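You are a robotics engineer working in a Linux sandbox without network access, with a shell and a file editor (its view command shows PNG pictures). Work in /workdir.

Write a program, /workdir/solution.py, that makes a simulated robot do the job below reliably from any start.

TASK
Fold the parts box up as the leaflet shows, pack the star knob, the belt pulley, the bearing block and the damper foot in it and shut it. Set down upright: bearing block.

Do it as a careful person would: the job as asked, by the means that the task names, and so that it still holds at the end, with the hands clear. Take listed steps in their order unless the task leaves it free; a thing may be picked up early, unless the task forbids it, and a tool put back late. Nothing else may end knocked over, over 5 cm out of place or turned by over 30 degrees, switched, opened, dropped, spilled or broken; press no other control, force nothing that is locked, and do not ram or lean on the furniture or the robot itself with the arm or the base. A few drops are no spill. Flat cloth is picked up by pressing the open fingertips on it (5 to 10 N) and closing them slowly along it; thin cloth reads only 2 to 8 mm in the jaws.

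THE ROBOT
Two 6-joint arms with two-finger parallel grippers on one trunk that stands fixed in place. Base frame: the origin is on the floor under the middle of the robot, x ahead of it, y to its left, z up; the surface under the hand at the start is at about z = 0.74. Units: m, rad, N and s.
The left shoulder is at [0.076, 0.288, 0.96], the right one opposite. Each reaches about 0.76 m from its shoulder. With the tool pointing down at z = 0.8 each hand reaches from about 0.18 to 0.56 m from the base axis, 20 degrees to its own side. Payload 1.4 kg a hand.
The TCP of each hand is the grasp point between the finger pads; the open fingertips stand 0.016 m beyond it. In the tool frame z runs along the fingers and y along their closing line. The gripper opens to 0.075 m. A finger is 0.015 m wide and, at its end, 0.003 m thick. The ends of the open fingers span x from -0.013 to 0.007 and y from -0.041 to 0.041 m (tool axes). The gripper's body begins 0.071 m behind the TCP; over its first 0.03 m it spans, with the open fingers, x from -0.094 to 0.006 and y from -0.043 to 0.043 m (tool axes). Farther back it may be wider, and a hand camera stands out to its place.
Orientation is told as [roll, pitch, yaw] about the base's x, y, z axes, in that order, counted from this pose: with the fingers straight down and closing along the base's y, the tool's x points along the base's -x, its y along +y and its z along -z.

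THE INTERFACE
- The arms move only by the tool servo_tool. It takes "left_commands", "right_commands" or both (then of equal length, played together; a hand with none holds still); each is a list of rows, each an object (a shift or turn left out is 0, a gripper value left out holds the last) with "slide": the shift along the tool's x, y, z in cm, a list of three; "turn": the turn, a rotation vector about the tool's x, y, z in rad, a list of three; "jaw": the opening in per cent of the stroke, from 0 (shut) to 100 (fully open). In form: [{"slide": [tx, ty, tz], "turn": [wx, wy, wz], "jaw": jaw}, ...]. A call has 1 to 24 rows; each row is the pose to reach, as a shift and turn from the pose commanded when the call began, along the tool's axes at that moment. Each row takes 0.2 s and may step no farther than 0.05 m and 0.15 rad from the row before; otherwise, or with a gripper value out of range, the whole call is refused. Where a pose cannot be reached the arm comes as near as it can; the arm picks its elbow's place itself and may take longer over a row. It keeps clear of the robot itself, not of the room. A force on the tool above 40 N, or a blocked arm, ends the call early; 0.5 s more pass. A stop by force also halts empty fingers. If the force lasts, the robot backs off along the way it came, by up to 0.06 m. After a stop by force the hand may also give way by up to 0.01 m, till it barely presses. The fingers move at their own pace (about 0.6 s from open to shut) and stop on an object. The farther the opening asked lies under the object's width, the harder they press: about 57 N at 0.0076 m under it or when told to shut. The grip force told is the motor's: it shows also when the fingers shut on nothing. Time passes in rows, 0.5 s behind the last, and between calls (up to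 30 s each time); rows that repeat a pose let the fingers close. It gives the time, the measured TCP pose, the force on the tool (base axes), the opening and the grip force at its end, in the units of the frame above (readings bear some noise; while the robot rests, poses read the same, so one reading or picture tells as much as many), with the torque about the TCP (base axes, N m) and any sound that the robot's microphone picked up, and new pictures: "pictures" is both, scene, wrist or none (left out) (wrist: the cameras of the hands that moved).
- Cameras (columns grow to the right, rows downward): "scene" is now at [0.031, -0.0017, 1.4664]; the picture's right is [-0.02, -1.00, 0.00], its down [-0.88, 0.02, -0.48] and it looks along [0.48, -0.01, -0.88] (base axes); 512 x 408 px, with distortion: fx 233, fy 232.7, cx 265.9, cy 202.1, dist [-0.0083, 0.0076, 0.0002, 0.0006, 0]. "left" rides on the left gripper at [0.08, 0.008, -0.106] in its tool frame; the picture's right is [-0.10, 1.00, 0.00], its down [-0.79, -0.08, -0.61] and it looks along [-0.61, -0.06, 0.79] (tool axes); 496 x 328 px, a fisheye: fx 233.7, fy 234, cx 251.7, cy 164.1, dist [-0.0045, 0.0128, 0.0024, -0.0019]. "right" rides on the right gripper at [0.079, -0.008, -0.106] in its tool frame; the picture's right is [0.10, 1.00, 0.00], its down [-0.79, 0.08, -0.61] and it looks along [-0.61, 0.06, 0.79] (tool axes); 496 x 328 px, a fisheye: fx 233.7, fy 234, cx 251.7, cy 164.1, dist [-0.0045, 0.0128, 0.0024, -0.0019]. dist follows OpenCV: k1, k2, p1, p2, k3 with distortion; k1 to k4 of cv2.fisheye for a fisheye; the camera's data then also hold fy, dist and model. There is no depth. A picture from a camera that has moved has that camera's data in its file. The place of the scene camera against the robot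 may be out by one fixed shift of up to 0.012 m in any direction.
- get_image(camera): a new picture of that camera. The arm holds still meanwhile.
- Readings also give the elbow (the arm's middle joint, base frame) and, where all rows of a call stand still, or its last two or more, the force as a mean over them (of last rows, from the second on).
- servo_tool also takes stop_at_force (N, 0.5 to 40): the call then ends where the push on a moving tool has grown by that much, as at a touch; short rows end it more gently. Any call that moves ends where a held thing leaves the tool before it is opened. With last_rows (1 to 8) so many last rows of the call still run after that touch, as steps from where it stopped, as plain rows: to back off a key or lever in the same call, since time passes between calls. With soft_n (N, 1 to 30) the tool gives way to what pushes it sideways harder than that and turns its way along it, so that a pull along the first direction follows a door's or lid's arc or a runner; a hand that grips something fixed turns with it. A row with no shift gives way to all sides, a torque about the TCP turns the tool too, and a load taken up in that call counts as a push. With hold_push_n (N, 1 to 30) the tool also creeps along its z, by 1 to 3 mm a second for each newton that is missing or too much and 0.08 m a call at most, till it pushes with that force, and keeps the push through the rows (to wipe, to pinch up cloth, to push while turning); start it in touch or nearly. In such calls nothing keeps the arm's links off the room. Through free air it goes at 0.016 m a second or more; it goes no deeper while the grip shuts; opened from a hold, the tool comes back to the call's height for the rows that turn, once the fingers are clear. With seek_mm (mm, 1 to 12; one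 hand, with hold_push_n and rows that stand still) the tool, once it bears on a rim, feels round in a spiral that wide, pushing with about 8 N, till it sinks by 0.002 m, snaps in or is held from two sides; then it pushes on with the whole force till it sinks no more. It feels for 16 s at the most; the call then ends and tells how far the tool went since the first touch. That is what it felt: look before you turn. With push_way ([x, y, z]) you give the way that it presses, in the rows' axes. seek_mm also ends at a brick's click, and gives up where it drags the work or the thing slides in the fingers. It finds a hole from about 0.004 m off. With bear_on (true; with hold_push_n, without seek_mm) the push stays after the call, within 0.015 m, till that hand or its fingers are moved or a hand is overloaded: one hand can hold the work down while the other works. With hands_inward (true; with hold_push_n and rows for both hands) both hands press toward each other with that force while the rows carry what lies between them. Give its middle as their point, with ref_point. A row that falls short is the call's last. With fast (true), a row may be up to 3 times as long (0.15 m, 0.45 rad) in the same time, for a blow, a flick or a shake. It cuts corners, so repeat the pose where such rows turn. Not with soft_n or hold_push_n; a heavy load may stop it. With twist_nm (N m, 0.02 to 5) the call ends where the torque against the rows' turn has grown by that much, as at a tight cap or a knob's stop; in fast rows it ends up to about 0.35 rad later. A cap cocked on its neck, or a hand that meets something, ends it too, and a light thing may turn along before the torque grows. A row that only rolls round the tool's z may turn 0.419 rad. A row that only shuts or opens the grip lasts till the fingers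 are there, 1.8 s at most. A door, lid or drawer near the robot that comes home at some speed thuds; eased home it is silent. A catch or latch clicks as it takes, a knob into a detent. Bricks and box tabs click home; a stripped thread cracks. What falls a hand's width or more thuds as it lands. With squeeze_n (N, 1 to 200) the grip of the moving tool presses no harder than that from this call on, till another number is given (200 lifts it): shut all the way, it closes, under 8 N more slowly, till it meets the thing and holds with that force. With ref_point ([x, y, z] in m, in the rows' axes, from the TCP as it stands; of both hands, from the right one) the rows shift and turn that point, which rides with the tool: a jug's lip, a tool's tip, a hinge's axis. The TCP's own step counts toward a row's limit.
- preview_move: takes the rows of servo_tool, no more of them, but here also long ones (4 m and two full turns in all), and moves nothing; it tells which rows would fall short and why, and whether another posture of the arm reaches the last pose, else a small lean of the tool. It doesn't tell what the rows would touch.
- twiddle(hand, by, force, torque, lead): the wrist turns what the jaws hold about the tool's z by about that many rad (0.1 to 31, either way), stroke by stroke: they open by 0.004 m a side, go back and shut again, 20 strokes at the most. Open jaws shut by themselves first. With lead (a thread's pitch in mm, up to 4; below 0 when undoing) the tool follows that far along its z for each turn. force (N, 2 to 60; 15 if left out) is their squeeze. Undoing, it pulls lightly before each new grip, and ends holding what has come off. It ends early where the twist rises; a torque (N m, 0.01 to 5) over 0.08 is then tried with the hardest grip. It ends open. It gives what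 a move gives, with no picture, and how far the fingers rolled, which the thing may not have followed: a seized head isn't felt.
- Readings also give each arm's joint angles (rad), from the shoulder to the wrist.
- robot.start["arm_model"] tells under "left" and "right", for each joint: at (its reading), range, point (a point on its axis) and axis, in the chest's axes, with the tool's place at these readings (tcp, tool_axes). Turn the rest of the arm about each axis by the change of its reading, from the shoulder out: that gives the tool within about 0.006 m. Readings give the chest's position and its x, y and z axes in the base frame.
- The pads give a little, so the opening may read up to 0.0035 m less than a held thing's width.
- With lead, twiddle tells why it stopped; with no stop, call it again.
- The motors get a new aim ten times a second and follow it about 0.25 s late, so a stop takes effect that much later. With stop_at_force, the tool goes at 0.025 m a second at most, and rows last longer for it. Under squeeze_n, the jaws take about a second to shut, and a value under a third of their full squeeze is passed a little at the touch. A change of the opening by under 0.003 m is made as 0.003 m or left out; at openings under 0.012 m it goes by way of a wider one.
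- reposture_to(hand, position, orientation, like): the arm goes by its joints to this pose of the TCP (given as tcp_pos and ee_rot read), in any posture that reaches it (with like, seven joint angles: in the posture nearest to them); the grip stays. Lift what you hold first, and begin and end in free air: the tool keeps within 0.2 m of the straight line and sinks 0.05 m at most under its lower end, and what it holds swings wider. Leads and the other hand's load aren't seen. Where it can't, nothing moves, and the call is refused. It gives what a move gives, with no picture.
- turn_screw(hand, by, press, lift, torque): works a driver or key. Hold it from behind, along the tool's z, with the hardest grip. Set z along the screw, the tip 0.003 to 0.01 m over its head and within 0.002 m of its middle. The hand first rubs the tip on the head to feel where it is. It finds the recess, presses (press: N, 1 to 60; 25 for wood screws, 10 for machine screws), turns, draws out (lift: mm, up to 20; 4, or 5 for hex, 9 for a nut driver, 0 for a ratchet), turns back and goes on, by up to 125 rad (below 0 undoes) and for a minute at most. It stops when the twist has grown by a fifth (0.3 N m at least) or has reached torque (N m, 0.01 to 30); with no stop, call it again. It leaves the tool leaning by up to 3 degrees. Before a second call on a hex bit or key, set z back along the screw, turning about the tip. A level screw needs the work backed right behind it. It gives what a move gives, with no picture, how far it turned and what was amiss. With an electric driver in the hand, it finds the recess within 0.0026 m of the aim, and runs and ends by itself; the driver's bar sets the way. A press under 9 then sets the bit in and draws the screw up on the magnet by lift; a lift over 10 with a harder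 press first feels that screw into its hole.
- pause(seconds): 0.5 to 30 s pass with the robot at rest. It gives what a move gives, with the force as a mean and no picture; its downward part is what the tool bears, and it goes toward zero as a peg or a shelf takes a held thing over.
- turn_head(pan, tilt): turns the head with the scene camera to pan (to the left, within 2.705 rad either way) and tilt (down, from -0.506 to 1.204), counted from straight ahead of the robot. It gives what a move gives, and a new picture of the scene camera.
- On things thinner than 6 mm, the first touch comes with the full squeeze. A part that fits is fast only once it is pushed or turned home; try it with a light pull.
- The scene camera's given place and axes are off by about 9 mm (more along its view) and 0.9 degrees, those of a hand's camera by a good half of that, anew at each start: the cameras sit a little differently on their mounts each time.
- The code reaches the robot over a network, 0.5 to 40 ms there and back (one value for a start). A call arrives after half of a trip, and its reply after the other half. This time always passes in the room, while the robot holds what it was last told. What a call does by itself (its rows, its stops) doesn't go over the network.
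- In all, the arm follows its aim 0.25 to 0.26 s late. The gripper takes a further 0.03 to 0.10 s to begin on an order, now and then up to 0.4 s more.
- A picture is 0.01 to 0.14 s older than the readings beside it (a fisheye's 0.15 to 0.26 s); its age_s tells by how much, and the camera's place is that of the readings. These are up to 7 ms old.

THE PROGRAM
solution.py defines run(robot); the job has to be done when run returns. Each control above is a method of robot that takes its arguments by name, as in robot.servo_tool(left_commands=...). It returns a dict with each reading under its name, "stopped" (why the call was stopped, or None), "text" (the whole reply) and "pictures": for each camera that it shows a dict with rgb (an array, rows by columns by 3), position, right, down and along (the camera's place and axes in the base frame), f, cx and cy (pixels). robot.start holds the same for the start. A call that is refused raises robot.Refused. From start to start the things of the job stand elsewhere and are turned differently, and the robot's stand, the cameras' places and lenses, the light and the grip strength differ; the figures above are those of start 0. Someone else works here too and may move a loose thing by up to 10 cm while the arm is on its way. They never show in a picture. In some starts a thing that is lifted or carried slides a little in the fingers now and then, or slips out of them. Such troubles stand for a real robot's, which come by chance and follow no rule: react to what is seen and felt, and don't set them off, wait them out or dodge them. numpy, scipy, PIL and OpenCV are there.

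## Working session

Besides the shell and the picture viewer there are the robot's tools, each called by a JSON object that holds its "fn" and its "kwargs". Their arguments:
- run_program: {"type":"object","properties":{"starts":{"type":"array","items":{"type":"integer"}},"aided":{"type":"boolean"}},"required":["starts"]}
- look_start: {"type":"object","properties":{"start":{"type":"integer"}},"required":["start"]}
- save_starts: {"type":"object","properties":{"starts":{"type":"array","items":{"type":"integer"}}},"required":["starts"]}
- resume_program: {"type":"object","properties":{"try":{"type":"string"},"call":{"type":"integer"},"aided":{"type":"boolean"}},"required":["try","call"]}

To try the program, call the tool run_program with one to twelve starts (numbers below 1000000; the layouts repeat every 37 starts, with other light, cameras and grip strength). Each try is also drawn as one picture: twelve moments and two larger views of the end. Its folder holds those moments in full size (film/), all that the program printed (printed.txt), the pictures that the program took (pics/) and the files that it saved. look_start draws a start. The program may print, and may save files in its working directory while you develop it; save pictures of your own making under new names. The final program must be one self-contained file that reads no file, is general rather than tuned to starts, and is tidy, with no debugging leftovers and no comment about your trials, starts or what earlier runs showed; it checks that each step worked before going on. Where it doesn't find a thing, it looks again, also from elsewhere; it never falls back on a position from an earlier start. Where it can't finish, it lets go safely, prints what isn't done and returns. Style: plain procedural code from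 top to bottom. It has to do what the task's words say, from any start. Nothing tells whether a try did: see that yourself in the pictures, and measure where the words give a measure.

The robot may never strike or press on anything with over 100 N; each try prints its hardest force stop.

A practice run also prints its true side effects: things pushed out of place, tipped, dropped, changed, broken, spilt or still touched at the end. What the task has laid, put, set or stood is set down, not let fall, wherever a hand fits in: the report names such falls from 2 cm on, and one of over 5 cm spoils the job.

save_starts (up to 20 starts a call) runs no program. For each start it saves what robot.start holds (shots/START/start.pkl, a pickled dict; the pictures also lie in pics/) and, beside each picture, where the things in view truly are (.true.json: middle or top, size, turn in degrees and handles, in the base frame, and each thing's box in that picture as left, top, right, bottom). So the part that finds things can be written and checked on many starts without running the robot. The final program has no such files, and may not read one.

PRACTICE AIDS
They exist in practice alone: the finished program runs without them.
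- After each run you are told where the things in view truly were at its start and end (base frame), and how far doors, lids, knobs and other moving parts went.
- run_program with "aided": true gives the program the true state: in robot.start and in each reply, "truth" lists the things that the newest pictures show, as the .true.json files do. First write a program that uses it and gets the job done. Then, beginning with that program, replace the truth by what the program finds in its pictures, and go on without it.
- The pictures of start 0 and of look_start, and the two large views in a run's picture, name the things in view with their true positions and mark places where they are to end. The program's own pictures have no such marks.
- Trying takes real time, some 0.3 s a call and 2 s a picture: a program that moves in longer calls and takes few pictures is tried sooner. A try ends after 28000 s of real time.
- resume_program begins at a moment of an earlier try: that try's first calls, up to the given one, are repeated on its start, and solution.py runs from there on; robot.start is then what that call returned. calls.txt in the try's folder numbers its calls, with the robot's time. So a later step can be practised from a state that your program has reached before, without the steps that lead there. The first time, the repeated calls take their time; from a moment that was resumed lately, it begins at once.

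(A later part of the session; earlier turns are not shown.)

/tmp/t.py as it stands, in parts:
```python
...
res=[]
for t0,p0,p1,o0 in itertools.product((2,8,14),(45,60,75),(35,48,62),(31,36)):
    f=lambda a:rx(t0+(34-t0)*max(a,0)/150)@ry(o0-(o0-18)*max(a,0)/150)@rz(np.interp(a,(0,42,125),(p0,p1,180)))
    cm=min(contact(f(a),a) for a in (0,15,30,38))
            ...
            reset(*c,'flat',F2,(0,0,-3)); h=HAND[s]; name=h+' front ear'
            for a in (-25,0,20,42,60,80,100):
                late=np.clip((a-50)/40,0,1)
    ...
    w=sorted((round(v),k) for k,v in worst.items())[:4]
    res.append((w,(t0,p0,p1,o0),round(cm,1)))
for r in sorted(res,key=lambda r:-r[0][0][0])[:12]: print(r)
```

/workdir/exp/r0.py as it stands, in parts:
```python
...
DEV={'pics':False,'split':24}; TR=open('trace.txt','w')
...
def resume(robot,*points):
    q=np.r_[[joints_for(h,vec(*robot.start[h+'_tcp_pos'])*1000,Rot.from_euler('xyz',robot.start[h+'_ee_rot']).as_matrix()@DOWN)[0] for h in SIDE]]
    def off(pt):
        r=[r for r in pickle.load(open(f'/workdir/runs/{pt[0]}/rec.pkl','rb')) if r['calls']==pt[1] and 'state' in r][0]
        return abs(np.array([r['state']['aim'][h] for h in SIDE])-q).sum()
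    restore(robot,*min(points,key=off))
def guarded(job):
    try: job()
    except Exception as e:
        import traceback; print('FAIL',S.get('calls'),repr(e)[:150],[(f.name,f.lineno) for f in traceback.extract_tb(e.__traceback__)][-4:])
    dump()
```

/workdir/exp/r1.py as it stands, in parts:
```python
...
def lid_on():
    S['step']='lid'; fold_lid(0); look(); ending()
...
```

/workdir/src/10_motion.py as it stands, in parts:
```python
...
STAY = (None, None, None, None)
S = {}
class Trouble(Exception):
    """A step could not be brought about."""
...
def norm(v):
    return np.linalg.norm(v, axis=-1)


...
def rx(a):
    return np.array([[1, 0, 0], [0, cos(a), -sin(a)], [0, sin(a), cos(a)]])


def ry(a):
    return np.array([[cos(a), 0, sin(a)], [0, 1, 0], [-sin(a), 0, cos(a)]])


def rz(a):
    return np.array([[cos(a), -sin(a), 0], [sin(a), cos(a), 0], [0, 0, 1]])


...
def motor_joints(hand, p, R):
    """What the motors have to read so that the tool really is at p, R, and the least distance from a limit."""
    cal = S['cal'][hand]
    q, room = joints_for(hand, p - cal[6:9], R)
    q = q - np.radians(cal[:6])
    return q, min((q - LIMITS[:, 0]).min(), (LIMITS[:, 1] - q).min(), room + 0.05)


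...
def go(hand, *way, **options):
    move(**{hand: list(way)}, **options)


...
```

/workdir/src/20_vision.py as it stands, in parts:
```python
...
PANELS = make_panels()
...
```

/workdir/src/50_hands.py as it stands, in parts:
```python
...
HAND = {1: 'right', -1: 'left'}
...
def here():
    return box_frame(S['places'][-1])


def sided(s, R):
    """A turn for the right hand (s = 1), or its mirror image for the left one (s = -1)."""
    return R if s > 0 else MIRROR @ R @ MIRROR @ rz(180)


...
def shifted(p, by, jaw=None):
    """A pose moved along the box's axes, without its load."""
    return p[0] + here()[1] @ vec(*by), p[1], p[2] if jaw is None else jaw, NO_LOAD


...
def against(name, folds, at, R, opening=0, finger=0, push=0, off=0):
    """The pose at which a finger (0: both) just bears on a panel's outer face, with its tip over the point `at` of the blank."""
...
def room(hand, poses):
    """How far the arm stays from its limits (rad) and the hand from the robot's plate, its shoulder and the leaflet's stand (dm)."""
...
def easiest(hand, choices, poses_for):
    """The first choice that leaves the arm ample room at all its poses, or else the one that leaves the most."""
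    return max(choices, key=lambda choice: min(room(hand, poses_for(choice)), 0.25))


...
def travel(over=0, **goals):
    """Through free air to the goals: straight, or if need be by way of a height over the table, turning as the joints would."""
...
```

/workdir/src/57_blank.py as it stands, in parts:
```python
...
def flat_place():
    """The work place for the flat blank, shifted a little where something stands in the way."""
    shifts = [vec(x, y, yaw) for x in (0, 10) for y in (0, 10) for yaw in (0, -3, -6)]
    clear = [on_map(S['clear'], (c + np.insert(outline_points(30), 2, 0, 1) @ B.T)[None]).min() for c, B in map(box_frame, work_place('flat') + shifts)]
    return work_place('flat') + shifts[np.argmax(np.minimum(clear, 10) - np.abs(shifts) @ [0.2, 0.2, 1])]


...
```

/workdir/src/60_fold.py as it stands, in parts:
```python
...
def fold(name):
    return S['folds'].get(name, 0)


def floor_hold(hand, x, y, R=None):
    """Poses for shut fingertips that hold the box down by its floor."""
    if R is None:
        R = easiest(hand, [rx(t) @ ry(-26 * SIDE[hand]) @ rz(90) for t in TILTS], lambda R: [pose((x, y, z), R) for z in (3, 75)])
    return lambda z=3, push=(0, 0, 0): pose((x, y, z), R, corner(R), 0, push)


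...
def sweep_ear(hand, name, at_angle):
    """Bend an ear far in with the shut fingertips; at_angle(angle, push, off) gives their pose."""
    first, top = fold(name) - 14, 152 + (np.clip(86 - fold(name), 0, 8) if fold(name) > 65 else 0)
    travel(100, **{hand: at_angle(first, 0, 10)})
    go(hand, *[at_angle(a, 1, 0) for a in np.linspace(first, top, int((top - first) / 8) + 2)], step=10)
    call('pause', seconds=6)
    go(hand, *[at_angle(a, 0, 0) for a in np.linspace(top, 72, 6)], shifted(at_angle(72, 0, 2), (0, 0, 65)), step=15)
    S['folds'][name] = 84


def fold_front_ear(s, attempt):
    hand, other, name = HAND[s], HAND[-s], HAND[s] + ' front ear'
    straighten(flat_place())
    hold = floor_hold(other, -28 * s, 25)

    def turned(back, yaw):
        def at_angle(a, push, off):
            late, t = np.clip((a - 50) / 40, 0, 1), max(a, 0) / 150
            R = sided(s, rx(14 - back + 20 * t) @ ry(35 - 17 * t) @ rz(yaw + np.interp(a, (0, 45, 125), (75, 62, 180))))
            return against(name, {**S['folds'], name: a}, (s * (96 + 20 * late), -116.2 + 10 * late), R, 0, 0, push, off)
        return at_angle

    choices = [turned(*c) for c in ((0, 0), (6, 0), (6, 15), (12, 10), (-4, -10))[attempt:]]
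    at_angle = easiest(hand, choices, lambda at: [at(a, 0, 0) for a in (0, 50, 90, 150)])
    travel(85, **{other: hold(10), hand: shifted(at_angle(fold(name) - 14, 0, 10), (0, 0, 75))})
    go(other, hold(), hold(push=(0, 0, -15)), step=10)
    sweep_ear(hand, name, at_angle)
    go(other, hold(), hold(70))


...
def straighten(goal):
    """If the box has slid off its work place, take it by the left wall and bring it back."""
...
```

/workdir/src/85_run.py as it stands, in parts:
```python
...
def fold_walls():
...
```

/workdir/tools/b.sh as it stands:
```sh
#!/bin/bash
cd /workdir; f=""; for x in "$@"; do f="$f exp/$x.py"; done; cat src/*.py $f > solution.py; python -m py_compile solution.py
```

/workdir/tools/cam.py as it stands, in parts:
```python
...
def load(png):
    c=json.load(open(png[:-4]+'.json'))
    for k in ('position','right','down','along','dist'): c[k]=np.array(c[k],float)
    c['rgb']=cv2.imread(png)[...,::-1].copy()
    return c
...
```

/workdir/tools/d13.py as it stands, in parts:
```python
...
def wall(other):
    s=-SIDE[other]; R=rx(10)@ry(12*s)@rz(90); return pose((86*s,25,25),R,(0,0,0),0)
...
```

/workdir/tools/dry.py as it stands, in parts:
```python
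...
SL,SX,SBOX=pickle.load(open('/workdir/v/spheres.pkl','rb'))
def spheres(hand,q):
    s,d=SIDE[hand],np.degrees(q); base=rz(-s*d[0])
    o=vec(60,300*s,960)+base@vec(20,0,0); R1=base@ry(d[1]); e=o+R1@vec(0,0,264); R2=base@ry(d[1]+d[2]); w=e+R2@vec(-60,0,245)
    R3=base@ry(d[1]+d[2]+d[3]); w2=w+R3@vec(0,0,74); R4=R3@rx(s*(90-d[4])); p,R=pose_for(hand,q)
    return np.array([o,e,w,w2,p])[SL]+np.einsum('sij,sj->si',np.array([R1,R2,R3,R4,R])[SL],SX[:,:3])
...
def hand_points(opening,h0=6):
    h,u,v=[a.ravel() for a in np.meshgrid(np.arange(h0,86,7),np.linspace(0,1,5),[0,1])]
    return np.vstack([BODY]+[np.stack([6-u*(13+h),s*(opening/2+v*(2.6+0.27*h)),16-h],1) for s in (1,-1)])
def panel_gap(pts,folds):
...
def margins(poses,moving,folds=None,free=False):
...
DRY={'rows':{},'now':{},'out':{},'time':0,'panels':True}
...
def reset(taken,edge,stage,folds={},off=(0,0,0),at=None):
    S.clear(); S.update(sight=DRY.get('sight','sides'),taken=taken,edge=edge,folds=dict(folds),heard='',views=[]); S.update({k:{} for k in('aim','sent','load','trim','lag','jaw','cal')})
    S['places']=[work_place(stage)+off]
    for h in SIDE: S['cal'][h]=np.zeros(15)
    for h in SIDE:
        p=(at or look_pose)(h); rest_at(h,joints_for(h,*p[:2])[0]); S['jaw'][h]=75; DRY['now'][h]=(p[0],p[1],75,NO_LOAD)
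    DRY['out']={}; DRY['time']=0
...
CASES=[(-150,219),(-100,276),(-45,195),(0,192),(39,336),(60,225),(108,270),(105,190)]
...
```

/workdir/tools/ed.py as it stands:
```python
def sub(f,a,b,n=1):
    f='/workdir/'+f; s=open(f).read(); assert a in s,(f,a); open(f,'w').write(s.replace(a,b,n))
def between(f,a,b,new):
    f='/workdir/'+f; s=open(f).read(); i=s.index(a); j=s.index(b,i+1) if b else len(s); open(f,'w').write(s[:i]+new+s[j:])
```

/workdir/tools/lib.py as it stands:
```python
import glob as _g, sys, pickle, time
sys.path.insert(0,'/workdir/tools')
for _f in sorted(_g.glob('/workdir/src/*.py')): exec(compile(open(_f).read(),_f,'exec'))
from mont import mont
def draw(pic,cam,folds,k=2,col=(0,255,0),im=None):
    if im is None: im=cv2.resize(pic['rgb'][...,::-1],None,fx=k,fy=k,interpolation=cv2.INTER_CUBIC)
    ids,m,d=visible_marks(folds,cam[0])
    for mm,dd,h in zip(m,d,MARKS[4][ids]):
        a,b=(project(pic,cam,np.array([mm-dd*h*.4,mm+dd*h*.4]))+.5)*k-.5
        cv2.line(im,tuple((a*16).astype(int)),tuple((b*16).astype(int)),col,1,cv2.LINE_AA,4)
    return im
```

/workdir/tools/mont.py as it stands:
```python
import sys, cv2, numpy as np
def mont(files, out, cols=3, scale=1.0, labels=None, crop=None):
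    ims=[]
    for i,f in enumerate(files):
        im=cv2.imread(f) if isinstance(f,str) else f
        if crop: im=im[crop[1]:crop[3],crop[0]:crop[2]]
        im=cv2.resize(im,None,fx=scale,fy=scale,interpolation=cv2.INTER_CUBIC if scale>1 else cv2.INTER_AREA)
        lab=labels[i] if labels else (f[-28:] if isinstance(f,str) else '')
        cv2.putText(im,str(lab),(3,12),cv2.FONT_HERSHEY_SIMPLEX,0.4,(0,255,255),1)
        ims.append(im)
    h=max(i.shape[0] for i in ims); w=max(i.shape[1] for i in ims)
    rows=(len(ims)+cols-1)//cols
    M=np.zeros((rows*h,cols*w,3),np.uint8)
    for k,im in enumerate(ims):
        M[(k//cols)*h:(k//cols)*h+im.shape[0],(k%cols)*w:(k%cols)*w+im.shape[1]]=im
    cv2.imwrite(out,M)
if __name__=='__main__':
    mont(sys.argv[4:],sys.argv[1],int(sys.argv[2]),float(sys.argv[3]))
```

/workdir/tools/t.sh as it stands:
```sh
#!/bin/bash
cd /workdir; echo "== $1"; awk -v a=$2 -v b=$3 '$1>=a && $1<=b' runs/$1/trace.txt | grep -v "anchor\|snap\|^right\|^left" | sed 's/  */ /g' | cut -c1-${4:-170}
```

```bash
cd /workdir; python - <<'EOF'
s=open('/tmp/t.py').read()
s=s.replace("for t0,p0,p1,o0 in itertools.product((2,8,14),(45,60,75),(35,48,62),(31,36)):","for t0,t1,p0,p1,o0,a1 in itertools.product((0,6),(4,10),(68,78),(48,56),(31,35),(95,120)):")
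s=s.replace("rx(t0+(34-t0)*max(a,0)/150)","rx(np.interp(a,(0,a1-40,a1+20),(t0,t1,32)))").replace("(0,42,125),(p0","(0,42,a1),(p0").replace("(t0,p0,p1,o0)","(t0,t1,p0,p1,o0,a1)").replace("(-25,0,20,42,60,80,100)","(-25,0,20,42,55,68,80,92,105,125)")
open('/tmp/t.py','w').write(s)
EOF
python /tmp/t.py
```

```text
([(8, 'rtray'), (9, 'lq6'), (9, 'rplate'), (16, 'rq6')], (0, 4, 78, 48, 31, 95), np.float64(2.4))
([(6, 'rplate'), (8, 'rreach'), (9, 'rtray'), (13, 'lq6')], (0, 10, 78, 48, 31, 120), np.float64(2.7))
([(6, 'rtray'), (8, 'rplate'), (9, 'lq6'), (17, 'lplate')], (6, 4, 68, 48, 31, 95), np.float64(3.1))
([(5, 'rplate'), (6, 'rtray'), (8, 'rreach'), (13, 'lq6')], (6, 10, 68, 48, 31, 120), np.float64(3.6))
([(3, 'rtray'), (6, 'rplate'), (12, 'lq6'), (13, 'rreach')], (0, 10, 78, 48, 35, 120), np.float64(3.8))
([(2, 'rreach'), (7, 'rtray'), (14, 'lq6'), (16, 'rplate')], (0, 4, 78, 48, 31, 120), np.float64(2.3))
([(2, 'rtray'), (6, 'lq6'), (9, 'rplate'), (16, 'rq6')], (0, 4, 78, 48, 35, 95), np.float64(3.5))
([(2, 'rreach'), (6, 'rtray'), (8, 'rplate'), (14, 'lq6')], (6, 4, 68, 48, 31, 120), np.float64(3.2))
([(1, 'rtray'), (7, 'rreach'), (12, 'lq6'), (13, 'rplate')], (0, 4, 78, 48, 35, 120), np.float64(3.4))
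([(0, 'rtray'), (9, 'lq6'), (9, 'rplate'), (16, 'rq6')], (0, 4, 68, 48, 31, 95), np.float64(2.6))
([(0, 'rtray'), (2, 'rreach'), (14, 'lq6'), (16, 'rq6')], (0, 4, 68, 48, 31, 120), np.float64(2.4))
([(0, 'rtray'), (6, 'rplate'), (8, 'rreach'), (13, 'lq6')], (0, 10, 68, 48, 31, 120), np.float64(3.1))
```

```bash
cd /workdir; cat > /tmp/e.py <<'EOF'
exec(open('/workdir/tools/ed.py').read())
between('src/60_fold.py',"            late, t = np.clip((a - 50)","    travel(85, **{other: hold(10), hand: shifted(at_angle",'''            late, tilt = np.clip((a - 50) / 40, 0, 1), np.interp(a, (58, 118), (5, 32)) - back
            R = rx(tilt) @ ry(np.interp(a, (0, 150), (32, 18))) @ rz(yaw + np.interp(a, (0, 42, 98), (74, 48, 180)))
            return against(name, {**S['folds'], name: a}, (s * (96 + 20 * late), -116.2 + 10 * late), sided(s, R), 0, 0, push, off)
        return at_angle

    choices = [turned(*c) for c in ((0, 0), (5, 0), (5, 10), (-4, 8), (0, -10), (5, -10))[attempt:]]
    at_angle = easiest(hand, choices, lambda at: [at(a, 0, 0) for a in (-25, 10, 42, 65, 80, 98, 150)])
''')
sub('src/60_fold.py',"def fold_front_ear(s, attempt):\n",'''def fold_front_ear(s, attempt):
    """At first only the fingertips may touch the ear, low down; else the side leans in and the ear catches on the front wall."""
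''')
sub('src/60_fold.py',"for a in np.linspace(top, 72, 6)], shifted","for a in np.linspace(top, 72, 9)], shifted")
EOF
python /tmp/e.py; python tools/dry.py re le -p; cat > exp/s3.py <<'EOF'
def run(robot):
    resume(robot,('093_start69',101),('093_start59',111),('093_start63',99),('093_start39',113),('093_start47',191),('093_start53',99))
    guarded(lambda:(fold_walls(),lid_on()))
EOF
tools/b.sh r0 r1 s3
```

```text
re 29s r:right side@81 -150:-15 -100:-15 -45:-15 39:9 108:-15 105:-15 | r:right front ear@81 all -150:-14 108:-14 | rtray@80 -100:2 -45:-6 0:-14 39:-2 60:-14 108:-6 105:-6
le 29s l:left side@81 -150:-15 -100:-15 -45:-15 39:9 | l:left front ear@81 all -150:-14 108:-16 | r:right side@105 39:8 108:8 105:8 | rreach@0 108:-1 | rreach@105 105:1
```

```bash
cd /workdir; cat > /tmp/t2.py <<'EOF'
import sys; sys.argv=['x']
exec(open('/workdir/tools/dry.py').read().split("if __name__")[0])
reset(*CASES[3],'flat',F2); c,B=here(); name='right front ear'
for back,yaw in ((0,0),(5,0),(5,10),(-4,8),(0,-10)):
    o=[];rm=[]
    for a in (-29,0,20,42,50,58,66,74,82,90,98,110,130,150):
        late, tilt = np.clip((a - 50) / 40, 0, 1), np.interp(a, (58, 118), (5, 32)) - back
        R = rx(tilt) @ ry(np.interp(a, (0, 150), (32, 18))) @ rz(yaw + np.interp(a, (0, 42, 98), (74, 48, 180)))
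        p=against(name,{**F2,name:a},(96+20*late,-116.2+10*late),R,0,0,0,10*(a<-20))
        DRY['skip']=[n for n in PANELS if n!='right side']
        pts=(p[0]+hand_points(0,0)@p[1].T-c)@B; m=margins({'right':p,'left':floor_hold('left',-28,25)()},['right'])
        o.append('%d:%.0f/%.0f'%(a,panel_gap(pts,F2)[0],m['rtray'])); rm.append(room('right',[p]))
    print(back,yaw,*o,round(min(rm),2))
EOF
python /tmp/t2.py
```

```text
0 0 -29:44/-2 0:21/14 20:11/10 42:1/8 50:6/28 58:5/47 66:17/53 74:24/58 82:20/37 90:22/38 98:24/43 110:23/42 130:18/42 150:12/45 0.14
5 0 -29:44/-6 0:20/8 20:11/5 42:1/4 50:1/22 58:6/43 66:15/51 74:23/57 82:20/43 90:22/44 98:24/47 110:24/46 130:19/46 150:13/50 0.24
5 10 -29:41/3 0:13/16 20:4/11 42:-0/8 50:6/28 58:4/46 66:19/51 74:23/42 82:19/43 90:23/45 98:24/52 110:23/52 130:18/54 150:11/57 0.21
-4 8 -29:42/7 0:17/20 20:8/20 42:2/15 50:6/37 58:6/49 66:21/54 74:25/52 82:21/33 90:23/36 98:24/46 110:24/45 130:17/46 150:10/49 0.06
0 -10 -29:46/-11 0:27/7 20:18/4 42:9/4 50:2/14 58:6/40 66:13/53 74:23/57 82:22/58 90:20/39 98:24/38 110:23/35 130:20/34 150:14/37 0.18
```

```bash
cd /workdir; cat > /tmp/e.py <<'EOF'
exec(open('/workdir/tools/ed.py').read())
sub('src/60_fold.py',"((0, 0), (5, 0), (5, 10), (-4, 8), (0, -10), (5, -10))[attempt:]","((0, 0), (4, 4), (5, 12), (-4, 8))[attempt:]")
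EOF
python /tmp/e.py; python tools/dry.py re le; tools/b.sh r0 r1 s3
```

```text
re 30s rtray@80 -100:5 -45:1 0:6 39:-2 60:6 108:6 105:6
le 30s rreach@0 108:-1 | rreach@105 105:1
```

{"fn": "resume_program", "kwargs": {"try": "093_start59", "call": 111, "aided": true}}

```text
start 59: the program ran to its end; ended at 402 s after 42 calls; force stops 0; side effects: none; picture: runs/094_start59/film.png
truly, at the start (base frame, m): parts box middle [0.263, 0.244, 0.741], turned -93.0 degrees; star knob middle [0.23, 0.017, 0.756], turned -92.0 degrees; parts box inside top [0.265, 0.244, 0.743], turned -93.0 degrees; belt pulley middle [0.228, -0.055, 0.755], turned -92.0 degrees; bearing block middle [0.328, 0.014, 0.758], turned -2.0 degrees; damper foot middle [0.326, -0.058, 0.756], turned -92.0 degrees; order tray middle [0.279, -0.021, 0.747], turned -92.0 degrees; parts box back wall middle [0.356, 0.238, 0.741], turned to -0.0 degrees (shut 90.0, open 0.0); parts box left side middle [0.27, 0.352, 0.741], turned to 0.0 degrees (shut 90.0, open 0.0); parts box left back ear middle [0.362, 0.346, 0.741], turned to 0.0 degrees (shut 90.0, open 0.0); parts box right side middle [0.257, 0.136, 0.741], turned to 0.0 degrees (shut 90.0, open 0.0); parts box right back ear middle [0.349, 0.13, 0.741], turned to 0.0 degrees (shut 90.0, open 0.0); parts box front wall middle [0.17, 0.249, 0.741], turned to -0.0 degrees (shut 90.0, open 0.0); parts box lid middle [0.444, 0.233, 0.741], turned to -0.0 degrees (shut 90.0, open 0.0); parts box wall top middle [0.145, 0.251, 0.741], turned to -0.0 degrees (shut 90.0, open 0.0); parts box left lid wing middle [0.453, 0.331, 0.741], turned to 0.0 degrees (shut 90.0, open 0.0)
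truly, at the end (base frame, m): parts box middle [0.413, 0.221, 0.742], turned -96.0 degrees; star knob middle [0.23, 0.017, 0.756], turned -92.0 degrees; parts box inside top [0.415, 0.221, 0.743], turned -96.0 degrees; belt pulley middle [0.228, -0.055, 0.755], turned -92.0 degrees; bearing block middle [0.328, 0.014, 0.758], turned -2.0 degrees; damper foot middle [0.326, -0.058, 0.756], turned -92.0 degrees; parts box right front ear middle [0.311, 0.149, 0.763], turned to 12.9 degrees (shut 90.0, open 0.0); parts box left front ear middle [0.329, 0.324, 0.762], turned to -12.9 degrees (shut 90.0, open 0.0); parts box right side middle [0.405, 0.134, 0.763], turned to 85.9 degrees (shut 90.0, open 0.0); parts box left side middle [0.422, 0.309, 0.763], turned to 85.9 degrees (shut 90.0, open 0.0); parts box front wall middle [0.32, 0.231, 0.742], turned to 0.0 degrees (shut 90.0, open 0.0); parts box wall top middle [0.296, 0.233, 0.742], turned to 0.5 degrees (shut 90.0, open 0.0); parts box inner wall middle [0.271, 0.236, 0.742], turned to 1.4 degrees (shut 90.0, open 0.0); parts box right back ear middle [0.496, 0.119, 0.762], turned to -12.8 degrees (shut 90.0, open 0.0); parts box left back ear middle [0.514, 0.305, 0.762], turned to -12.9 degrees (shut 90.0, open 0.0); order tray middle [0.279, -0.021, 0.747], turned -92.0 degrees
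truly, parts that move: parts box back wall turns from 90 (shut) to 0 (open) degrees: -0 at the start, -0 to 10.7 on the way, -0 at the end; parts box left side turns from 90 (shut) to 0 (open) degrees: 0 at the start, 0 to 147 on the way, 85.9 at the end; parts box left back ear turns from 90 (shut) to 0 (open) degrees: 0 at the start, -29.4 to 0.4 on the way, -12.9 at the end; parts box right side turns from 90 (shut) to 0 (open) degrees: 0 at the start, 0 to 147 on the way, 85.9 at the end; parts box right back ear turns from 90 (shut) to 0 (open) degrees: 0 at the start, -29.6 to 0.7 on the way, -12.8 at the end; parts box front wall turns from 90 (shut) to 0 (open) degrees: -0 at the start, -8.2 to 3 on the way, 0 at the end; parts box lid turns from 90 (shut) to 0 (open) degrees: -0 at the start, -0 to -0 on the way, -0 at the end; parts box wall top turns from 90 (shut) to 0 (open) degrees: -0 at the start, -0 to 3.6 on the way, 0.5 at the end
113:RS86 RFE-13 RBE-13; 123:RFE12 d[9 2 0]; 133: d[11  4 -2]; 143:; 153: d[ 5  0 -1]; FAIL 153 Trouble('right front ear did not come about') [('<lambda>', 1917), ('fold_walls', 1797), ('bring_about', 1873), ('bring_about', 1781)]
```

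```bash
cd /workdir; tools/t.sh 094_start59 114 141 | cut -c1-200 | grep -E "sweep|ear"; ls runs/094_start59/film | head -20
```

```text
114 travel<fold_front_ear:15 L[-28,31,12] e1,0,1 F0,-2,2 g0 R[124,-103,83] e0,-1,-1 F-2,0,-2 g0 
115 fold_front_ear:16 L[-28,31,5] e0,-1,-1 F0,-1,15 g0 
116 travel<sweep_ear:3 R[124,-103,8] e0,-1,-0 F1,1,2 g0 
117 sweep_ear:4 R[51,-89,28] e26,-8,-10 F11,-5,-1 g0 RS103 RFE27 FW-5 WT2 t1 
118 sweep_ear:4 R[63,-39,33] e27,-12,-10 F2,-6,5 g0 RS108 FW-8 IW3 BW2 box d-2,10,1 t2 
119 sweep_ear:5 box d-2,10,1 t2 
120 sweep_ear:6 R[55,-103,89] e0,0,-0 F1,1,-2 g0 RS86 RFE12 FW0 BW0 box d-4,9,0 
121 fold_front_ear:18 L[-28,31,72] e1,1,1 F0,0,-2 g0 box d-3,9,0 
124 travel<fold_front_ear:15 L[-28,30,12] e0,0,1 F0,0,2 g0 R[104,-116,85] e1,0,-0 F-2,2,-1 g0 
125 fold_front_ear:16 L[-28,30,5] e0,-2,-1 F-1,-3,14 g0 
126 travel<sweep_ear:3 R[104,-116,10] e0,1,0 F0,-1,2 g0 
127 sweep_ear:4 R[51,-77,32] e29,-11,-11 F12,-5,0 g0 RS105 RFE27 FW-6 t1 
128 sweep_ear:4 R[63,-39,33] e22,-12,-9 F8,-7,2 g0 RS106 BW2 box d-5,13,-1 t2 
129 sweep_ear:5 box d-5,13,-1 t2 
130 sweep_ear:6 R[55,-103,89] e0,0,1 F0,0,-2 g0 RS86 RFE13 FW0 BW0 box d-6,11,-2 
131 fold_front_ear:18 L[-28,30,72] e2,-1,1 F-1,0,-3 g0 box d-5,11,-2 
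00_0s.png
01_21s.png
02_49s.png
03_68s.png
04_100s.png
05_124s.png
06_160s.png
07_190s.png
08_239s.png
09_283s.png
10_354s.png
11_402s.png
```

```bash
cd /workdir; cat > exp/s4.py <<'EOF'
_sw=sweep_ear
def sweep_ear(hand,name,at):
    first=fold(name)-14
    travel(100, **{hand: at(first, 0, 10)}); DEV['split']=1; DEV['pics']=True
    go(hand, *[at(a, 1, 0) for a in np.arange(first, 60, 8)], step=10)
    raise Trouble('stop')
def run(robot):
    resume(robot,('093_start69',101),('093_start59',111))
    guarded(lambda:fold_front_ear(1,0))
EOF
tools/b.sh r0 r1 s4
```

```text
(no output)
```

{"fn": "resume_program", "kwargs": {"try": "093_start59", "call": 111, "aided": true}}

```text
start 59: the program ran to its end; ended at 299 s after 16 calls; force stops 0; side effects: order box is still touched; order box right front ear is still touched; picture: runs/095_start59/film.png
truly, at the start (base frame, m): parts box middle [0.263, 0.244, 0.741], turned -93.0 degrees; star knob middle [0.23, 0.017, 0.756], turned -92.0 degrees; parts box inside top [0.265, 0.244, 0.743], turned -93.0 degrees; belt pulley middle [0.228, -0.055, 0.755], turned -92.0 degrees; bearing block middle [0.328, 0.014, 0.758], turned -2.0 degrees; damper foot middle [0.326, -0.058, 0.756], turned -92.0 degrees; order tray middle [0.279, -0.021, 0.747], turned -92.0 degrees; parts box back wall middle [0.356, 0.238, 0.741], turned to -0.0 degrees (shut 90.0, open 0.0); parts box left side middle [0.27, 0.352, 0.741], turned to 0.0 degrees (shut 90.0, open 0.0); parts box left back ear middle [0.362, 0.346, 0.741], turned to 0.0 degrees (shut 90.0, open 0.0); parts box right side middle [0.257, 0.136, 0.741], turned to 0.0 degrees (shut 90.0, open 0.0); parts box right back ear middle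 [0.349, 0.13, 0.741], turned to 0.0 degrees (shut 90.0, open 0.0); parts box front wall middle [0.17, 0.249, 0.741], turned to -0.0 degrees (shut 90.0, open 0.0); parts box lid middle [0.444, 0.233, 0.741], turned to -0.0 degrees (shut 90.0, open 0.0); parts box wall top middle [0.145, 0.251, 0.741], turned to -0.0 degrees (shut 90.0, open 0.0); parts box left lid wing middle [0.453, 0.331, 0.741], turned to 0.0 degrees (shut 90.0, open 0.0)
truly, at the end (base frame, m): parts box middle [0.405, 0.219, 0.741], turned -96.0 degrees; star knob middle [0.23, 0.017, 0.756], turned -92.0 degrees; parts box inside top [0.407, 0.219, 0.743], turned -96.0 degrees; belt pulley middle [0.228, -0.055, 0.755], turned -92.0 degrees; bearing block middle [0.328, 0.014, 0.758], turned -2.0 degrees; damper foot middle [0.326, -0.058, 0.756], turned -92.0 degrees; parts box right front ear middle [0.306, 0.155, 0.763], turned to 26.7 degrees (shut 90.0, open 0.0); parts box left side middle [0.414, 0.307, 0.763], turned to 85.9 degrees (shut 90.0, open 0.0); parts box wall top middle [0.288, 0.231, 0.742], turned to -0.0 degrees (shut 90.0, open 0.0); parts box back wall middle [0.498, 0.21, 0.741], turned to 0.0 degrees (shut 90.0, open 0.0); parts box front wall middle [0.313, 0.229, 0.742], turned to 0.2 degrees (shut 90.0, open 0.0); parts box inner wall middle [0.263, 0.234, 0.742], turned to -0.0 degrees (shut 90.0, open 0.0); parts box right side middle [0.397, 0.133, 0.763], turned to 90.1 degrees (shut 90.0, open 0.0); parts box left front ear middle [0.321, 0.322, 0.762], turned to -12.9 degrees (shut 90.0, open 0.0); parts box right back ear middle [0.487, 0.118, 0.763], turned to -12.8 degrees (shut 90.0, open 0.0); parts box lid middle [0.586, 0.201, 0.741], turned to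 -0.0 degrees (shut 90.0, open 0.0)
truly, parts that move: parts box back wall turns from 90 (shut) to 0 (open) degrees: -0 at the start, -0 to -0 on the way, 0 at the end; parts box left side turns from 90 (shut) to 0 (open) degrees: 0 at the start, 0 to 85.9 on the way, 85.9 at the end; parts box left back ear turns from 90 (shut) to 0 (open) degrees: 0 at the start, -12.9 to 0 on the way, -12.9 at the end; parts box right side turns from 90 (shut) to 0 (open) degrees: 0 at the start, 0 to 90.1 on the way, 90.1 at the end; parts box right back ear turns from 90 (shut) to 0 (open) degrees: 0 at the start, -12.8 to 0 on the way, -12.8 at the end; parts box front wall turns from 90 (shut) to 0 (open) degrees: -0 at the start, -0 to 0.2 on the way, 0.2 at the end; parts box lid turns from 90 (shut) to 0 (open) degrees: -0 at the start, -0 to -0 on the way, -0 at the end; parts box wall top turns from 90 (shut) to 0 (open) degrees: -0 at the start, -0 to -0 on the way, -0 at the end
FAIL 127 Trouble('stop') [('guarded', 1892), ('<lambda>', 1923), ('fold_front_ear', 1140), ('sweep_ear', 1920)]
```

```bash
cd /workdir; tools/t.sh 095_start59 114 141 | cut -c1-200; cat > /tmp/t.py <<'EOF'
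exec(open('/workdir/tools/lib.py').read())
fs=sorted(_g.glob('/workdir/runs/095_start59/pics/*right.png')); print(len(fs))
mont([fs[i] for i in (2,4,6,8,10,len(fs)-1)],'v/a.png',3,1.6,crop=(90,40,420,260))
EOF
python /tmp/t.py
```

```text
== 095_start59
114 travel<sweep_ear:2 R[124,-103,8] e0,-1,-0 F0,0,2 g0 
115 sweep_ear:3 R[115,-108,9] e-3,-1,2 F2,-1,1 g0 
116 sweep_ear:3 R[109,-112,9] e-2,-1,1 F3,-1,1 g0 
117 sweep_ear:3 R[102,-114,10] e-3,-1,1 F3,-1,1 g0 RFE-10 
118 sweep_ear:3 R[95,-116,10] e-1,-1,1 F0,0,2 g0 RFE-3 
119 sweep_ear:3 R[87,-116,11] e-2,0,1 F3,-2,1 g0 RFE5 
120 sweep_ear:3 R[80,-116,11] e-2,0,1 F3,0,1 g0 RFE13 
121 sweep_ear:3 R[74,-114,12] e-2,0,0 F4,-1,2 g0 RFE21 
122 sweep_ear:3 R[67,-112,12] e0,0,0 F4,-1,1 g0 RFE27 
123 sweep_ear:3 R[62,-109,13] e0,0,0 F4,-2,0 g0 RFE35 
124 sweep_ear:3 R[63,-112,13] e-1,1,-1 F1,0,1 g0 RFE33 
125 sweep_ear:3 R[64,-114,13] e0,1,-1 F-2,2,-1 g0 RFE30 
126 sweep_ear:3 R[65,-116,14] e1,1,-1 F2,-1,1 g0 RS88 RFE28 
127 sweep_ear:3 R[66,-118,14] e1,1,-1 F4,-1,0 g0 RS90 
14
```

View /workdir/v/a.png

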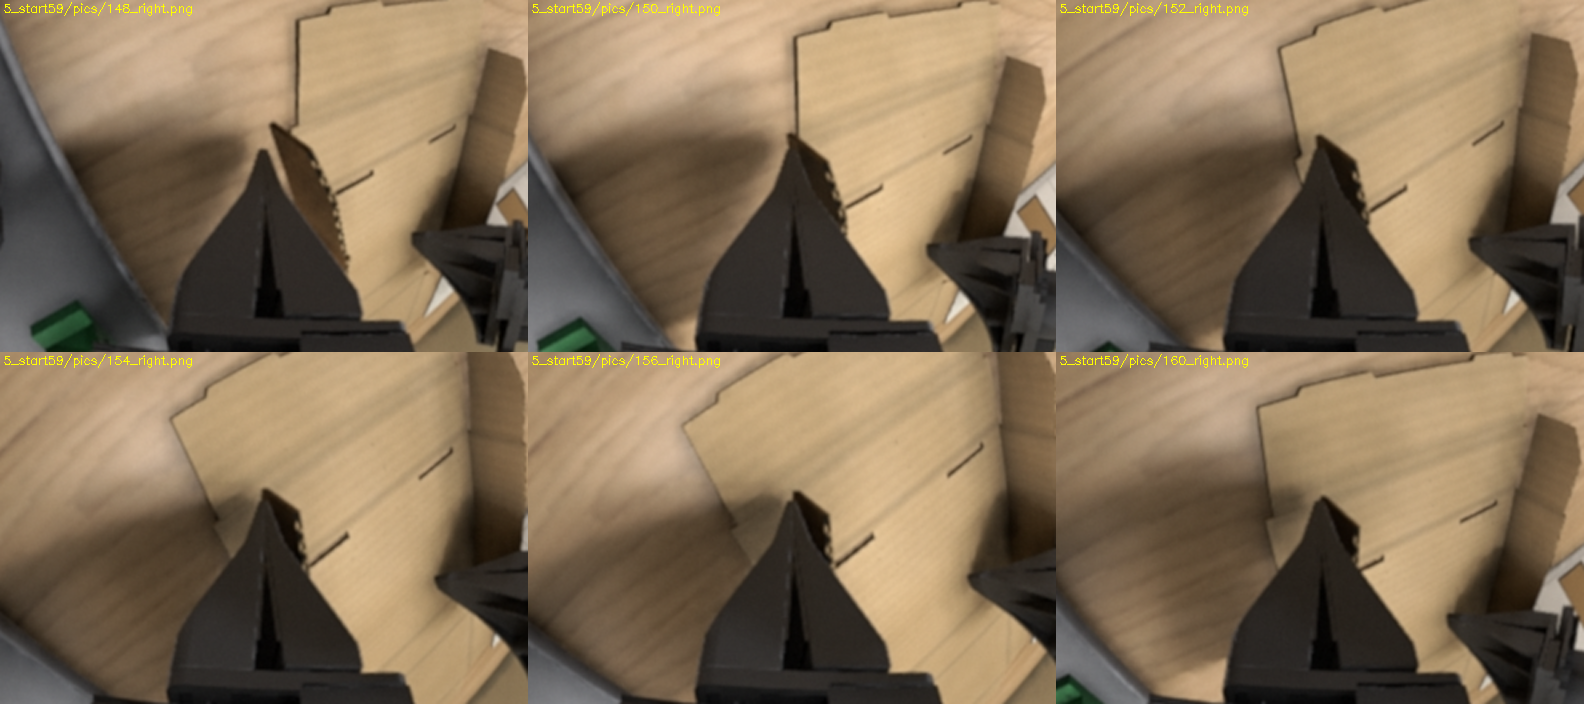

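```bash
cd /workdir; cat > /tmp/e.py <<'EOF'
exec(open('/workdir/tools/ed.py').read())
between('src/60_fold.py',"def fold_front_ear(","def take_wall",'''def fold_front_ear(s, attempt):
    """The ear is started with the fingertips alone, low down; else the side leans in and the ear catches on the front wall."""
    hand, other, name = HAND[s], HAND[-s], HAND[s] + ' front ear'
    straighten(flat_place())
    hold = floor_hold(other, -28 * s, 25)

    def touch(a, R, push=0, off=0):
        late = np.clip((a - 50) / 40, 0, 1)
        return against(name, {**S['folds'], name: a}, (s * (96 + 20 * late), -116.2 + 10 * late), sided(s, R), 0, 0, push, off)

    def starting(tilt):
        return lambda a, *args: touch(a, rx(np.interp(a, (0, 44), (4, tilt))) @ ry(32) @ rz(np.interp(a, (0, 44), (76, 48))), *args)

    def sweeping(back, yaw):
        return lambda a, *args: touch(a, rx(14 - back + max(a, 0) / 7.5) @ ry(31 - max(a, 0) / 11.5) @ rz(128 + yaw + max(a, 0) / 2.9), *args)

    start = easiest(hand, [starting(tilt) for tilt in (12, 6, 1)], lambda at: [at(a) for a in (-25, 20, 44)])
    sweep = easiest(hand, [sweeping(*c) for c in ((0, 0), (6, 0), (6, 15), (12, 10), (-4, -10))[attempt:]], lambda at: [at(a) for a in (10, 50, 90, 150)])
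    ready = (start if fold(name) < 25 else sweep)(fold(name) - 14, 0, 10)
    travel(85, **{other: hold(10), hand: shifted(ready, (0, 0, 75))})
    go(other, hold(), hold(push=(0, 0, -15)), step=10)
    if fold(name) < 25:
        go(hand, ready)
        go(hand, *[start(a, 1) for a in np.linspace(fold(name) - 8, 44, 9)], *[STAY] * 6, start(25), start(8, 0, 8), step=10)
        S['folds'][name] = 24
    sweep_ear(hand, name, sweep)
    go(other, hold(), hold(70))


''')
EOF
python /tmp/e.py; python tools/dry.py re le; tools/b.sh r0 r1 s3
```

```text
re 33s rtray@110 -100:0 0:-4 60:-4 108:-4 105:-4 | rtray@109 -45:-2 39:-2
le 32s arms@0 0:9 | rreach@0 108:-1 | lq6@81 108:2 | rreach@113 105:1 | lq6@83 105:4
```

{"fn": "resume_program", "kwargs": {"try": "093_start59", "call": 111, "aided": true}}

```text
start 59: the program ran to its end; ended at 336 s after 38 calls; force stops 0; side effects: none; picture: runs/096_start59/film.png
truly, at the start (base frame, m): parts box middle [0.263, 0.244, 0.741], turned -93.0 degrees; star knob middle [0.23, 0.017, 0.756], turned -92.0 degrees; parts box inside top [0.265, 0.244, 0.743], turned -93.0 degrees; belt pulley middle [0.228, -0.055, 0.755], turned -92.0 degrees; bearing block middle [0.328, 0.014, 0.758], turned -2.0 degrees; damper foot middle [0.326, -0.058, 0.756], turned -92.0 degrees; order tray middle [0.279, -0.021, 0.747], turned -92.0 degrees; parts box back wall middle [0.356, 0.238, 0.741], turned to -0.0 degrees (shut 90.0, open 0.0); parts box left side middle [0.27, 0.352, 0.741], turned to 0.0 degrees (shut 90.0, open 0.0); parts box left back ear middle [0.362, 0.346, 0.741], turned to 0.0 degrees (shut 90.0, open 0.0); parts box right side middle [0.257, 0.136, 0.741], turned to 0.0 degrees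 (shut 90.0, open 0.0); parts box right back ear middle [0.349, 0.13, 0.741], turned to 0.0 degrees (shut 90.0, open 0.0); parts box front wall middle [0.17, 0.249, 0.741], turned to -0.0 degrees (shut 90.0, open 0.0); parts box lid middle [0.444, 0.233, 0.741], turned to -0.0 degrees (shut 90.0, open 0.0); parts box wall top middle [0.145, 0.251, 0.741], turned to -0.0 degrees (shut 90.0, open 0.0); parts box left lid wing middle [0.453, 0.331, 0.741], turned to 0.0 degrees (shut 90.0, open 0.0)
truly, at the end (base frame, m): parts box middle [0.399, 0.225, 0.741], turned -96.0 degrees; star knob middle [0.23, 0.017, 0.756], turned -92.0 degrees; parts box inside top [0.401, 0.225, 0.743], turned -96.0 degrees; belt pulley middle [0.228, -0.055, 0.755], turned -92.0 degrees; bearing block middle [0.328, 0.014, 0.758], turned -2.0 degrees; damper foot middle [0.326, -0.058, 0.756], turned -92.0 degrees; parts box right front ear middle [0.295, 0.142, 0.763], turned to -11.3 degrees (shut 90.0, open 0.0); parts box left front ear middle [0.315, 0.329, 0.762], turned to -12.9 degrees (shut 90.0, open 0.0); parts box right side middle [0.39, 0.138, 0.763], turned to 85.8 degrees (shut 90.0, open 0.0); parts box left side middle [0.408, 0.313, 0.763], turned to 85.8 degrees (shut 90.0, open 0.0); parts box front wall middle [0.306, 0.235, 0.742], turned to 0.2 degrees (shut 90.0, open 0.0); parts box wall top middle [0.281, 0.238, 0.742], turned to -0.0 degrees (shut 90.0, open 0.0); parts box inner wall middle [0.257, 0.24, 0.742], turned to -0.0 degrees (shut 90.0, open 0.0); parts box right back ear middle [0.48, 0.123, 0.762], turned to -12.8 degrees (shut 90.0, open 0.0); parts box left back ear middle [0.5, 0.309, 0.762], turned to -12.9 degrees (shut 90.0, open 0.0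); order tray middle [0.279, -0.021, 0.747], turned -92.0 degrees
truly, parts that move: parts box back wall turns from 90 (shut) to 0 (open) degrees: -0 at the start, -0 to -0 on the way, 0 at the end; parts box left side turns from 90 (shut) to 0 (open) degrees: 0 at the start, 0 to 85.9 on the way, 85.8 at the end; parts box left back ear turns from 90 (shut) to 0 (open) degrees: 0 at the start, -12.9 to 0 on the way, -12.9 at the end; parts box right side turns from 90 (shut) to 0 (open) degrees: 0 at the start, 0 to 85.8 on the way, 85.8 at the end; parts box right back ear turns from 90 (shut) to 0 (open) degrees: 0 at the start, -12.8 to 0 on the way, -12.8 at the end; parts box front wall turns from 90 (shut) to 0 (open) degrees: -0 at the start, -0 to 0.2 on the way, 0.2 at the end; parts box lid turns from 90 (shut) to 0 (open) degrees: -0 at the start, -0 to -0 on the way, -0 at the end; parts box wall top turns from 90 (shut) to 0 (open) degrees: -0 at the start, -0 to -0 on the way, -0 at the end
113:RS86 RFE-13 RBE-13; right front ear: a pose was out of reach
125:; right front ear: a pose was out of reach
137:; right front ear: a pose was out of reach
149:; FAIL 149 Trouble('right front ear did not come about') [('<lambda>', 1925), ('fold_walls', 1805), ('bring_about', 1881), ('bring_about', 1789)]
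```

```bash
cd /workdir; grep -A2 -E "^11[4-8] " runs/096_start59/trace.txt | cut -c1-260 | head -12; cat > /tmp/t.py <<'EOF'
import sys; sys.argv=['x']
src=open('/workdir/tools/dry.py').read().split("if __name__")[0]; exec(src)
r=[r for r in pickle.load(open('/workdir/runs/093_start59/rec.pkl','rb')) if r['calls']==111 and 'state' in r][0]
S.clear(); S.update(r['state']); print(S['cal'],S['places'][-1]); name='right front ear'
for tilt in (12,6,1):
  o=[]
  for a in (-25,-10,0,10,20,30,44):
    R=rx(np.interp(a, (0, 44), (4, tilt))) @ ry(32) @ rz(np.interp(a, (0, 44), (76, 48)))
    p=against(name,{**S['folds'],name:a},(96,-116.2),R,0,0,1,0); q=motor_joints('right',*p[:2])[0]; sp=spheres('right',q)
    d=(norm(sp-np.clip(sp,[-300,-500,SBOX[1]],[SBOX[0],500,SBOX[2]]))-SX[:,3])
    o.append(f"{a}:{room('right',[p]):.2f}/{d[2:].min():.0f}#{d[2:].argmin()+2}")
  print(tilt,*o)
print(SL,np.round(SX[SL==4]).astype(int).tolist())
EOF
python /tmp/t.py
```

```text
114 travel<fold_front_ear:19 L[-28,31,12] e0,1,1 F0,0,2 g0 R[124,-103,83] e0,-1,-0 F-2,1,-1 g0     
115 fold_front_ear:20 L[-28,31,5] e0,-1,-1 F0,-1,15 g0     
116 fold_front_ear:22 R[124,-103,8] e0,-1,-1 F0,-1,2 g0     
117 fold_front_ear:23 R[93,-117,11] e8,4,1 F3,-1,2 g0     REACH , -0.1392, 1.1559]
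right hand out of reach, approached as far as the arm can: row 4 (row 4: the arm would meet the robot's body; short by 0.009 m and 0.0 rad)
right joints allow a turn about the tool'
118 jaws<let_go:6 L[-28,30,3] e0,0,-0 F-1,-1,17 g0 R[101,-114,11] e0,0,0 F2,-1,0 g0     
119 let_go:9 L[-49,18,74] e-5,-5,-10 F1,-1,-1 g0 R[127,-117,81] e2,0,-2 F0,0,-2 g0  box d-2,-2,0   
120 anchor:4  box d-2,-2,0   
{'left': array([ 0.7, -0.4,  0.5, -0.6,  1.6, -5.5, -1.2, -1. ,  0.5,  1.4,  4.9,  0.5,  0.3, -0. ,  0. ]), 'right': array([-0.7,  0. ,  0.9,  0.8, -1.2,  0.7,  1.2,  1. ,  0.1,  2. , -1.8, -7.5, -0.5, -0.4,  0.2])} [401.  222.5 -96.1]
12 -25:-0.06/8#31 -10:-0.08/6#31 0:-0.08/6#31 10:-0.08/9#31 20:-0.08/13#31 30:-0.06/18#31 44:0.02/27#31
6 -25:-0.06/8#31 -10:-0.08/6#31 0:-0.08/6#31 10:-0.08/12#31 20:-0.06/20#31 30:0.00/29#31 44:0.14/44#31
1 -25:-0.06/8#31 -10:-0.08/6#31 0:-0.08/6#31 10:-0.08/15#31 20:-0.02/26#31 30:0.07/38#31 44:0.21/57#31
[0 0 0 0 1 1 1 1 1 1 1 2 2 2 2 2 2 2 2 3 3 4 4 4 4 4 4 4 4 4 4 4 4 4 4 4] [[-86, -60, -55, 9], [-95, -27, -91, 4], [-91, 58, -58, 8], [-98, 17, -95, 4], [1, -62, -45, 5], [7, -51, -73, 5], [-30, 62, -28, 5], [5, 58, -55, 7], [-48, 0, -147, 27], [38, 6, -124, 5], [93, 1, -123, 9], [75, -5, -104, 5], [-55, -5, -12, 3], [5, 41, 10, 5], [3, -42, 8, 7]]
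```

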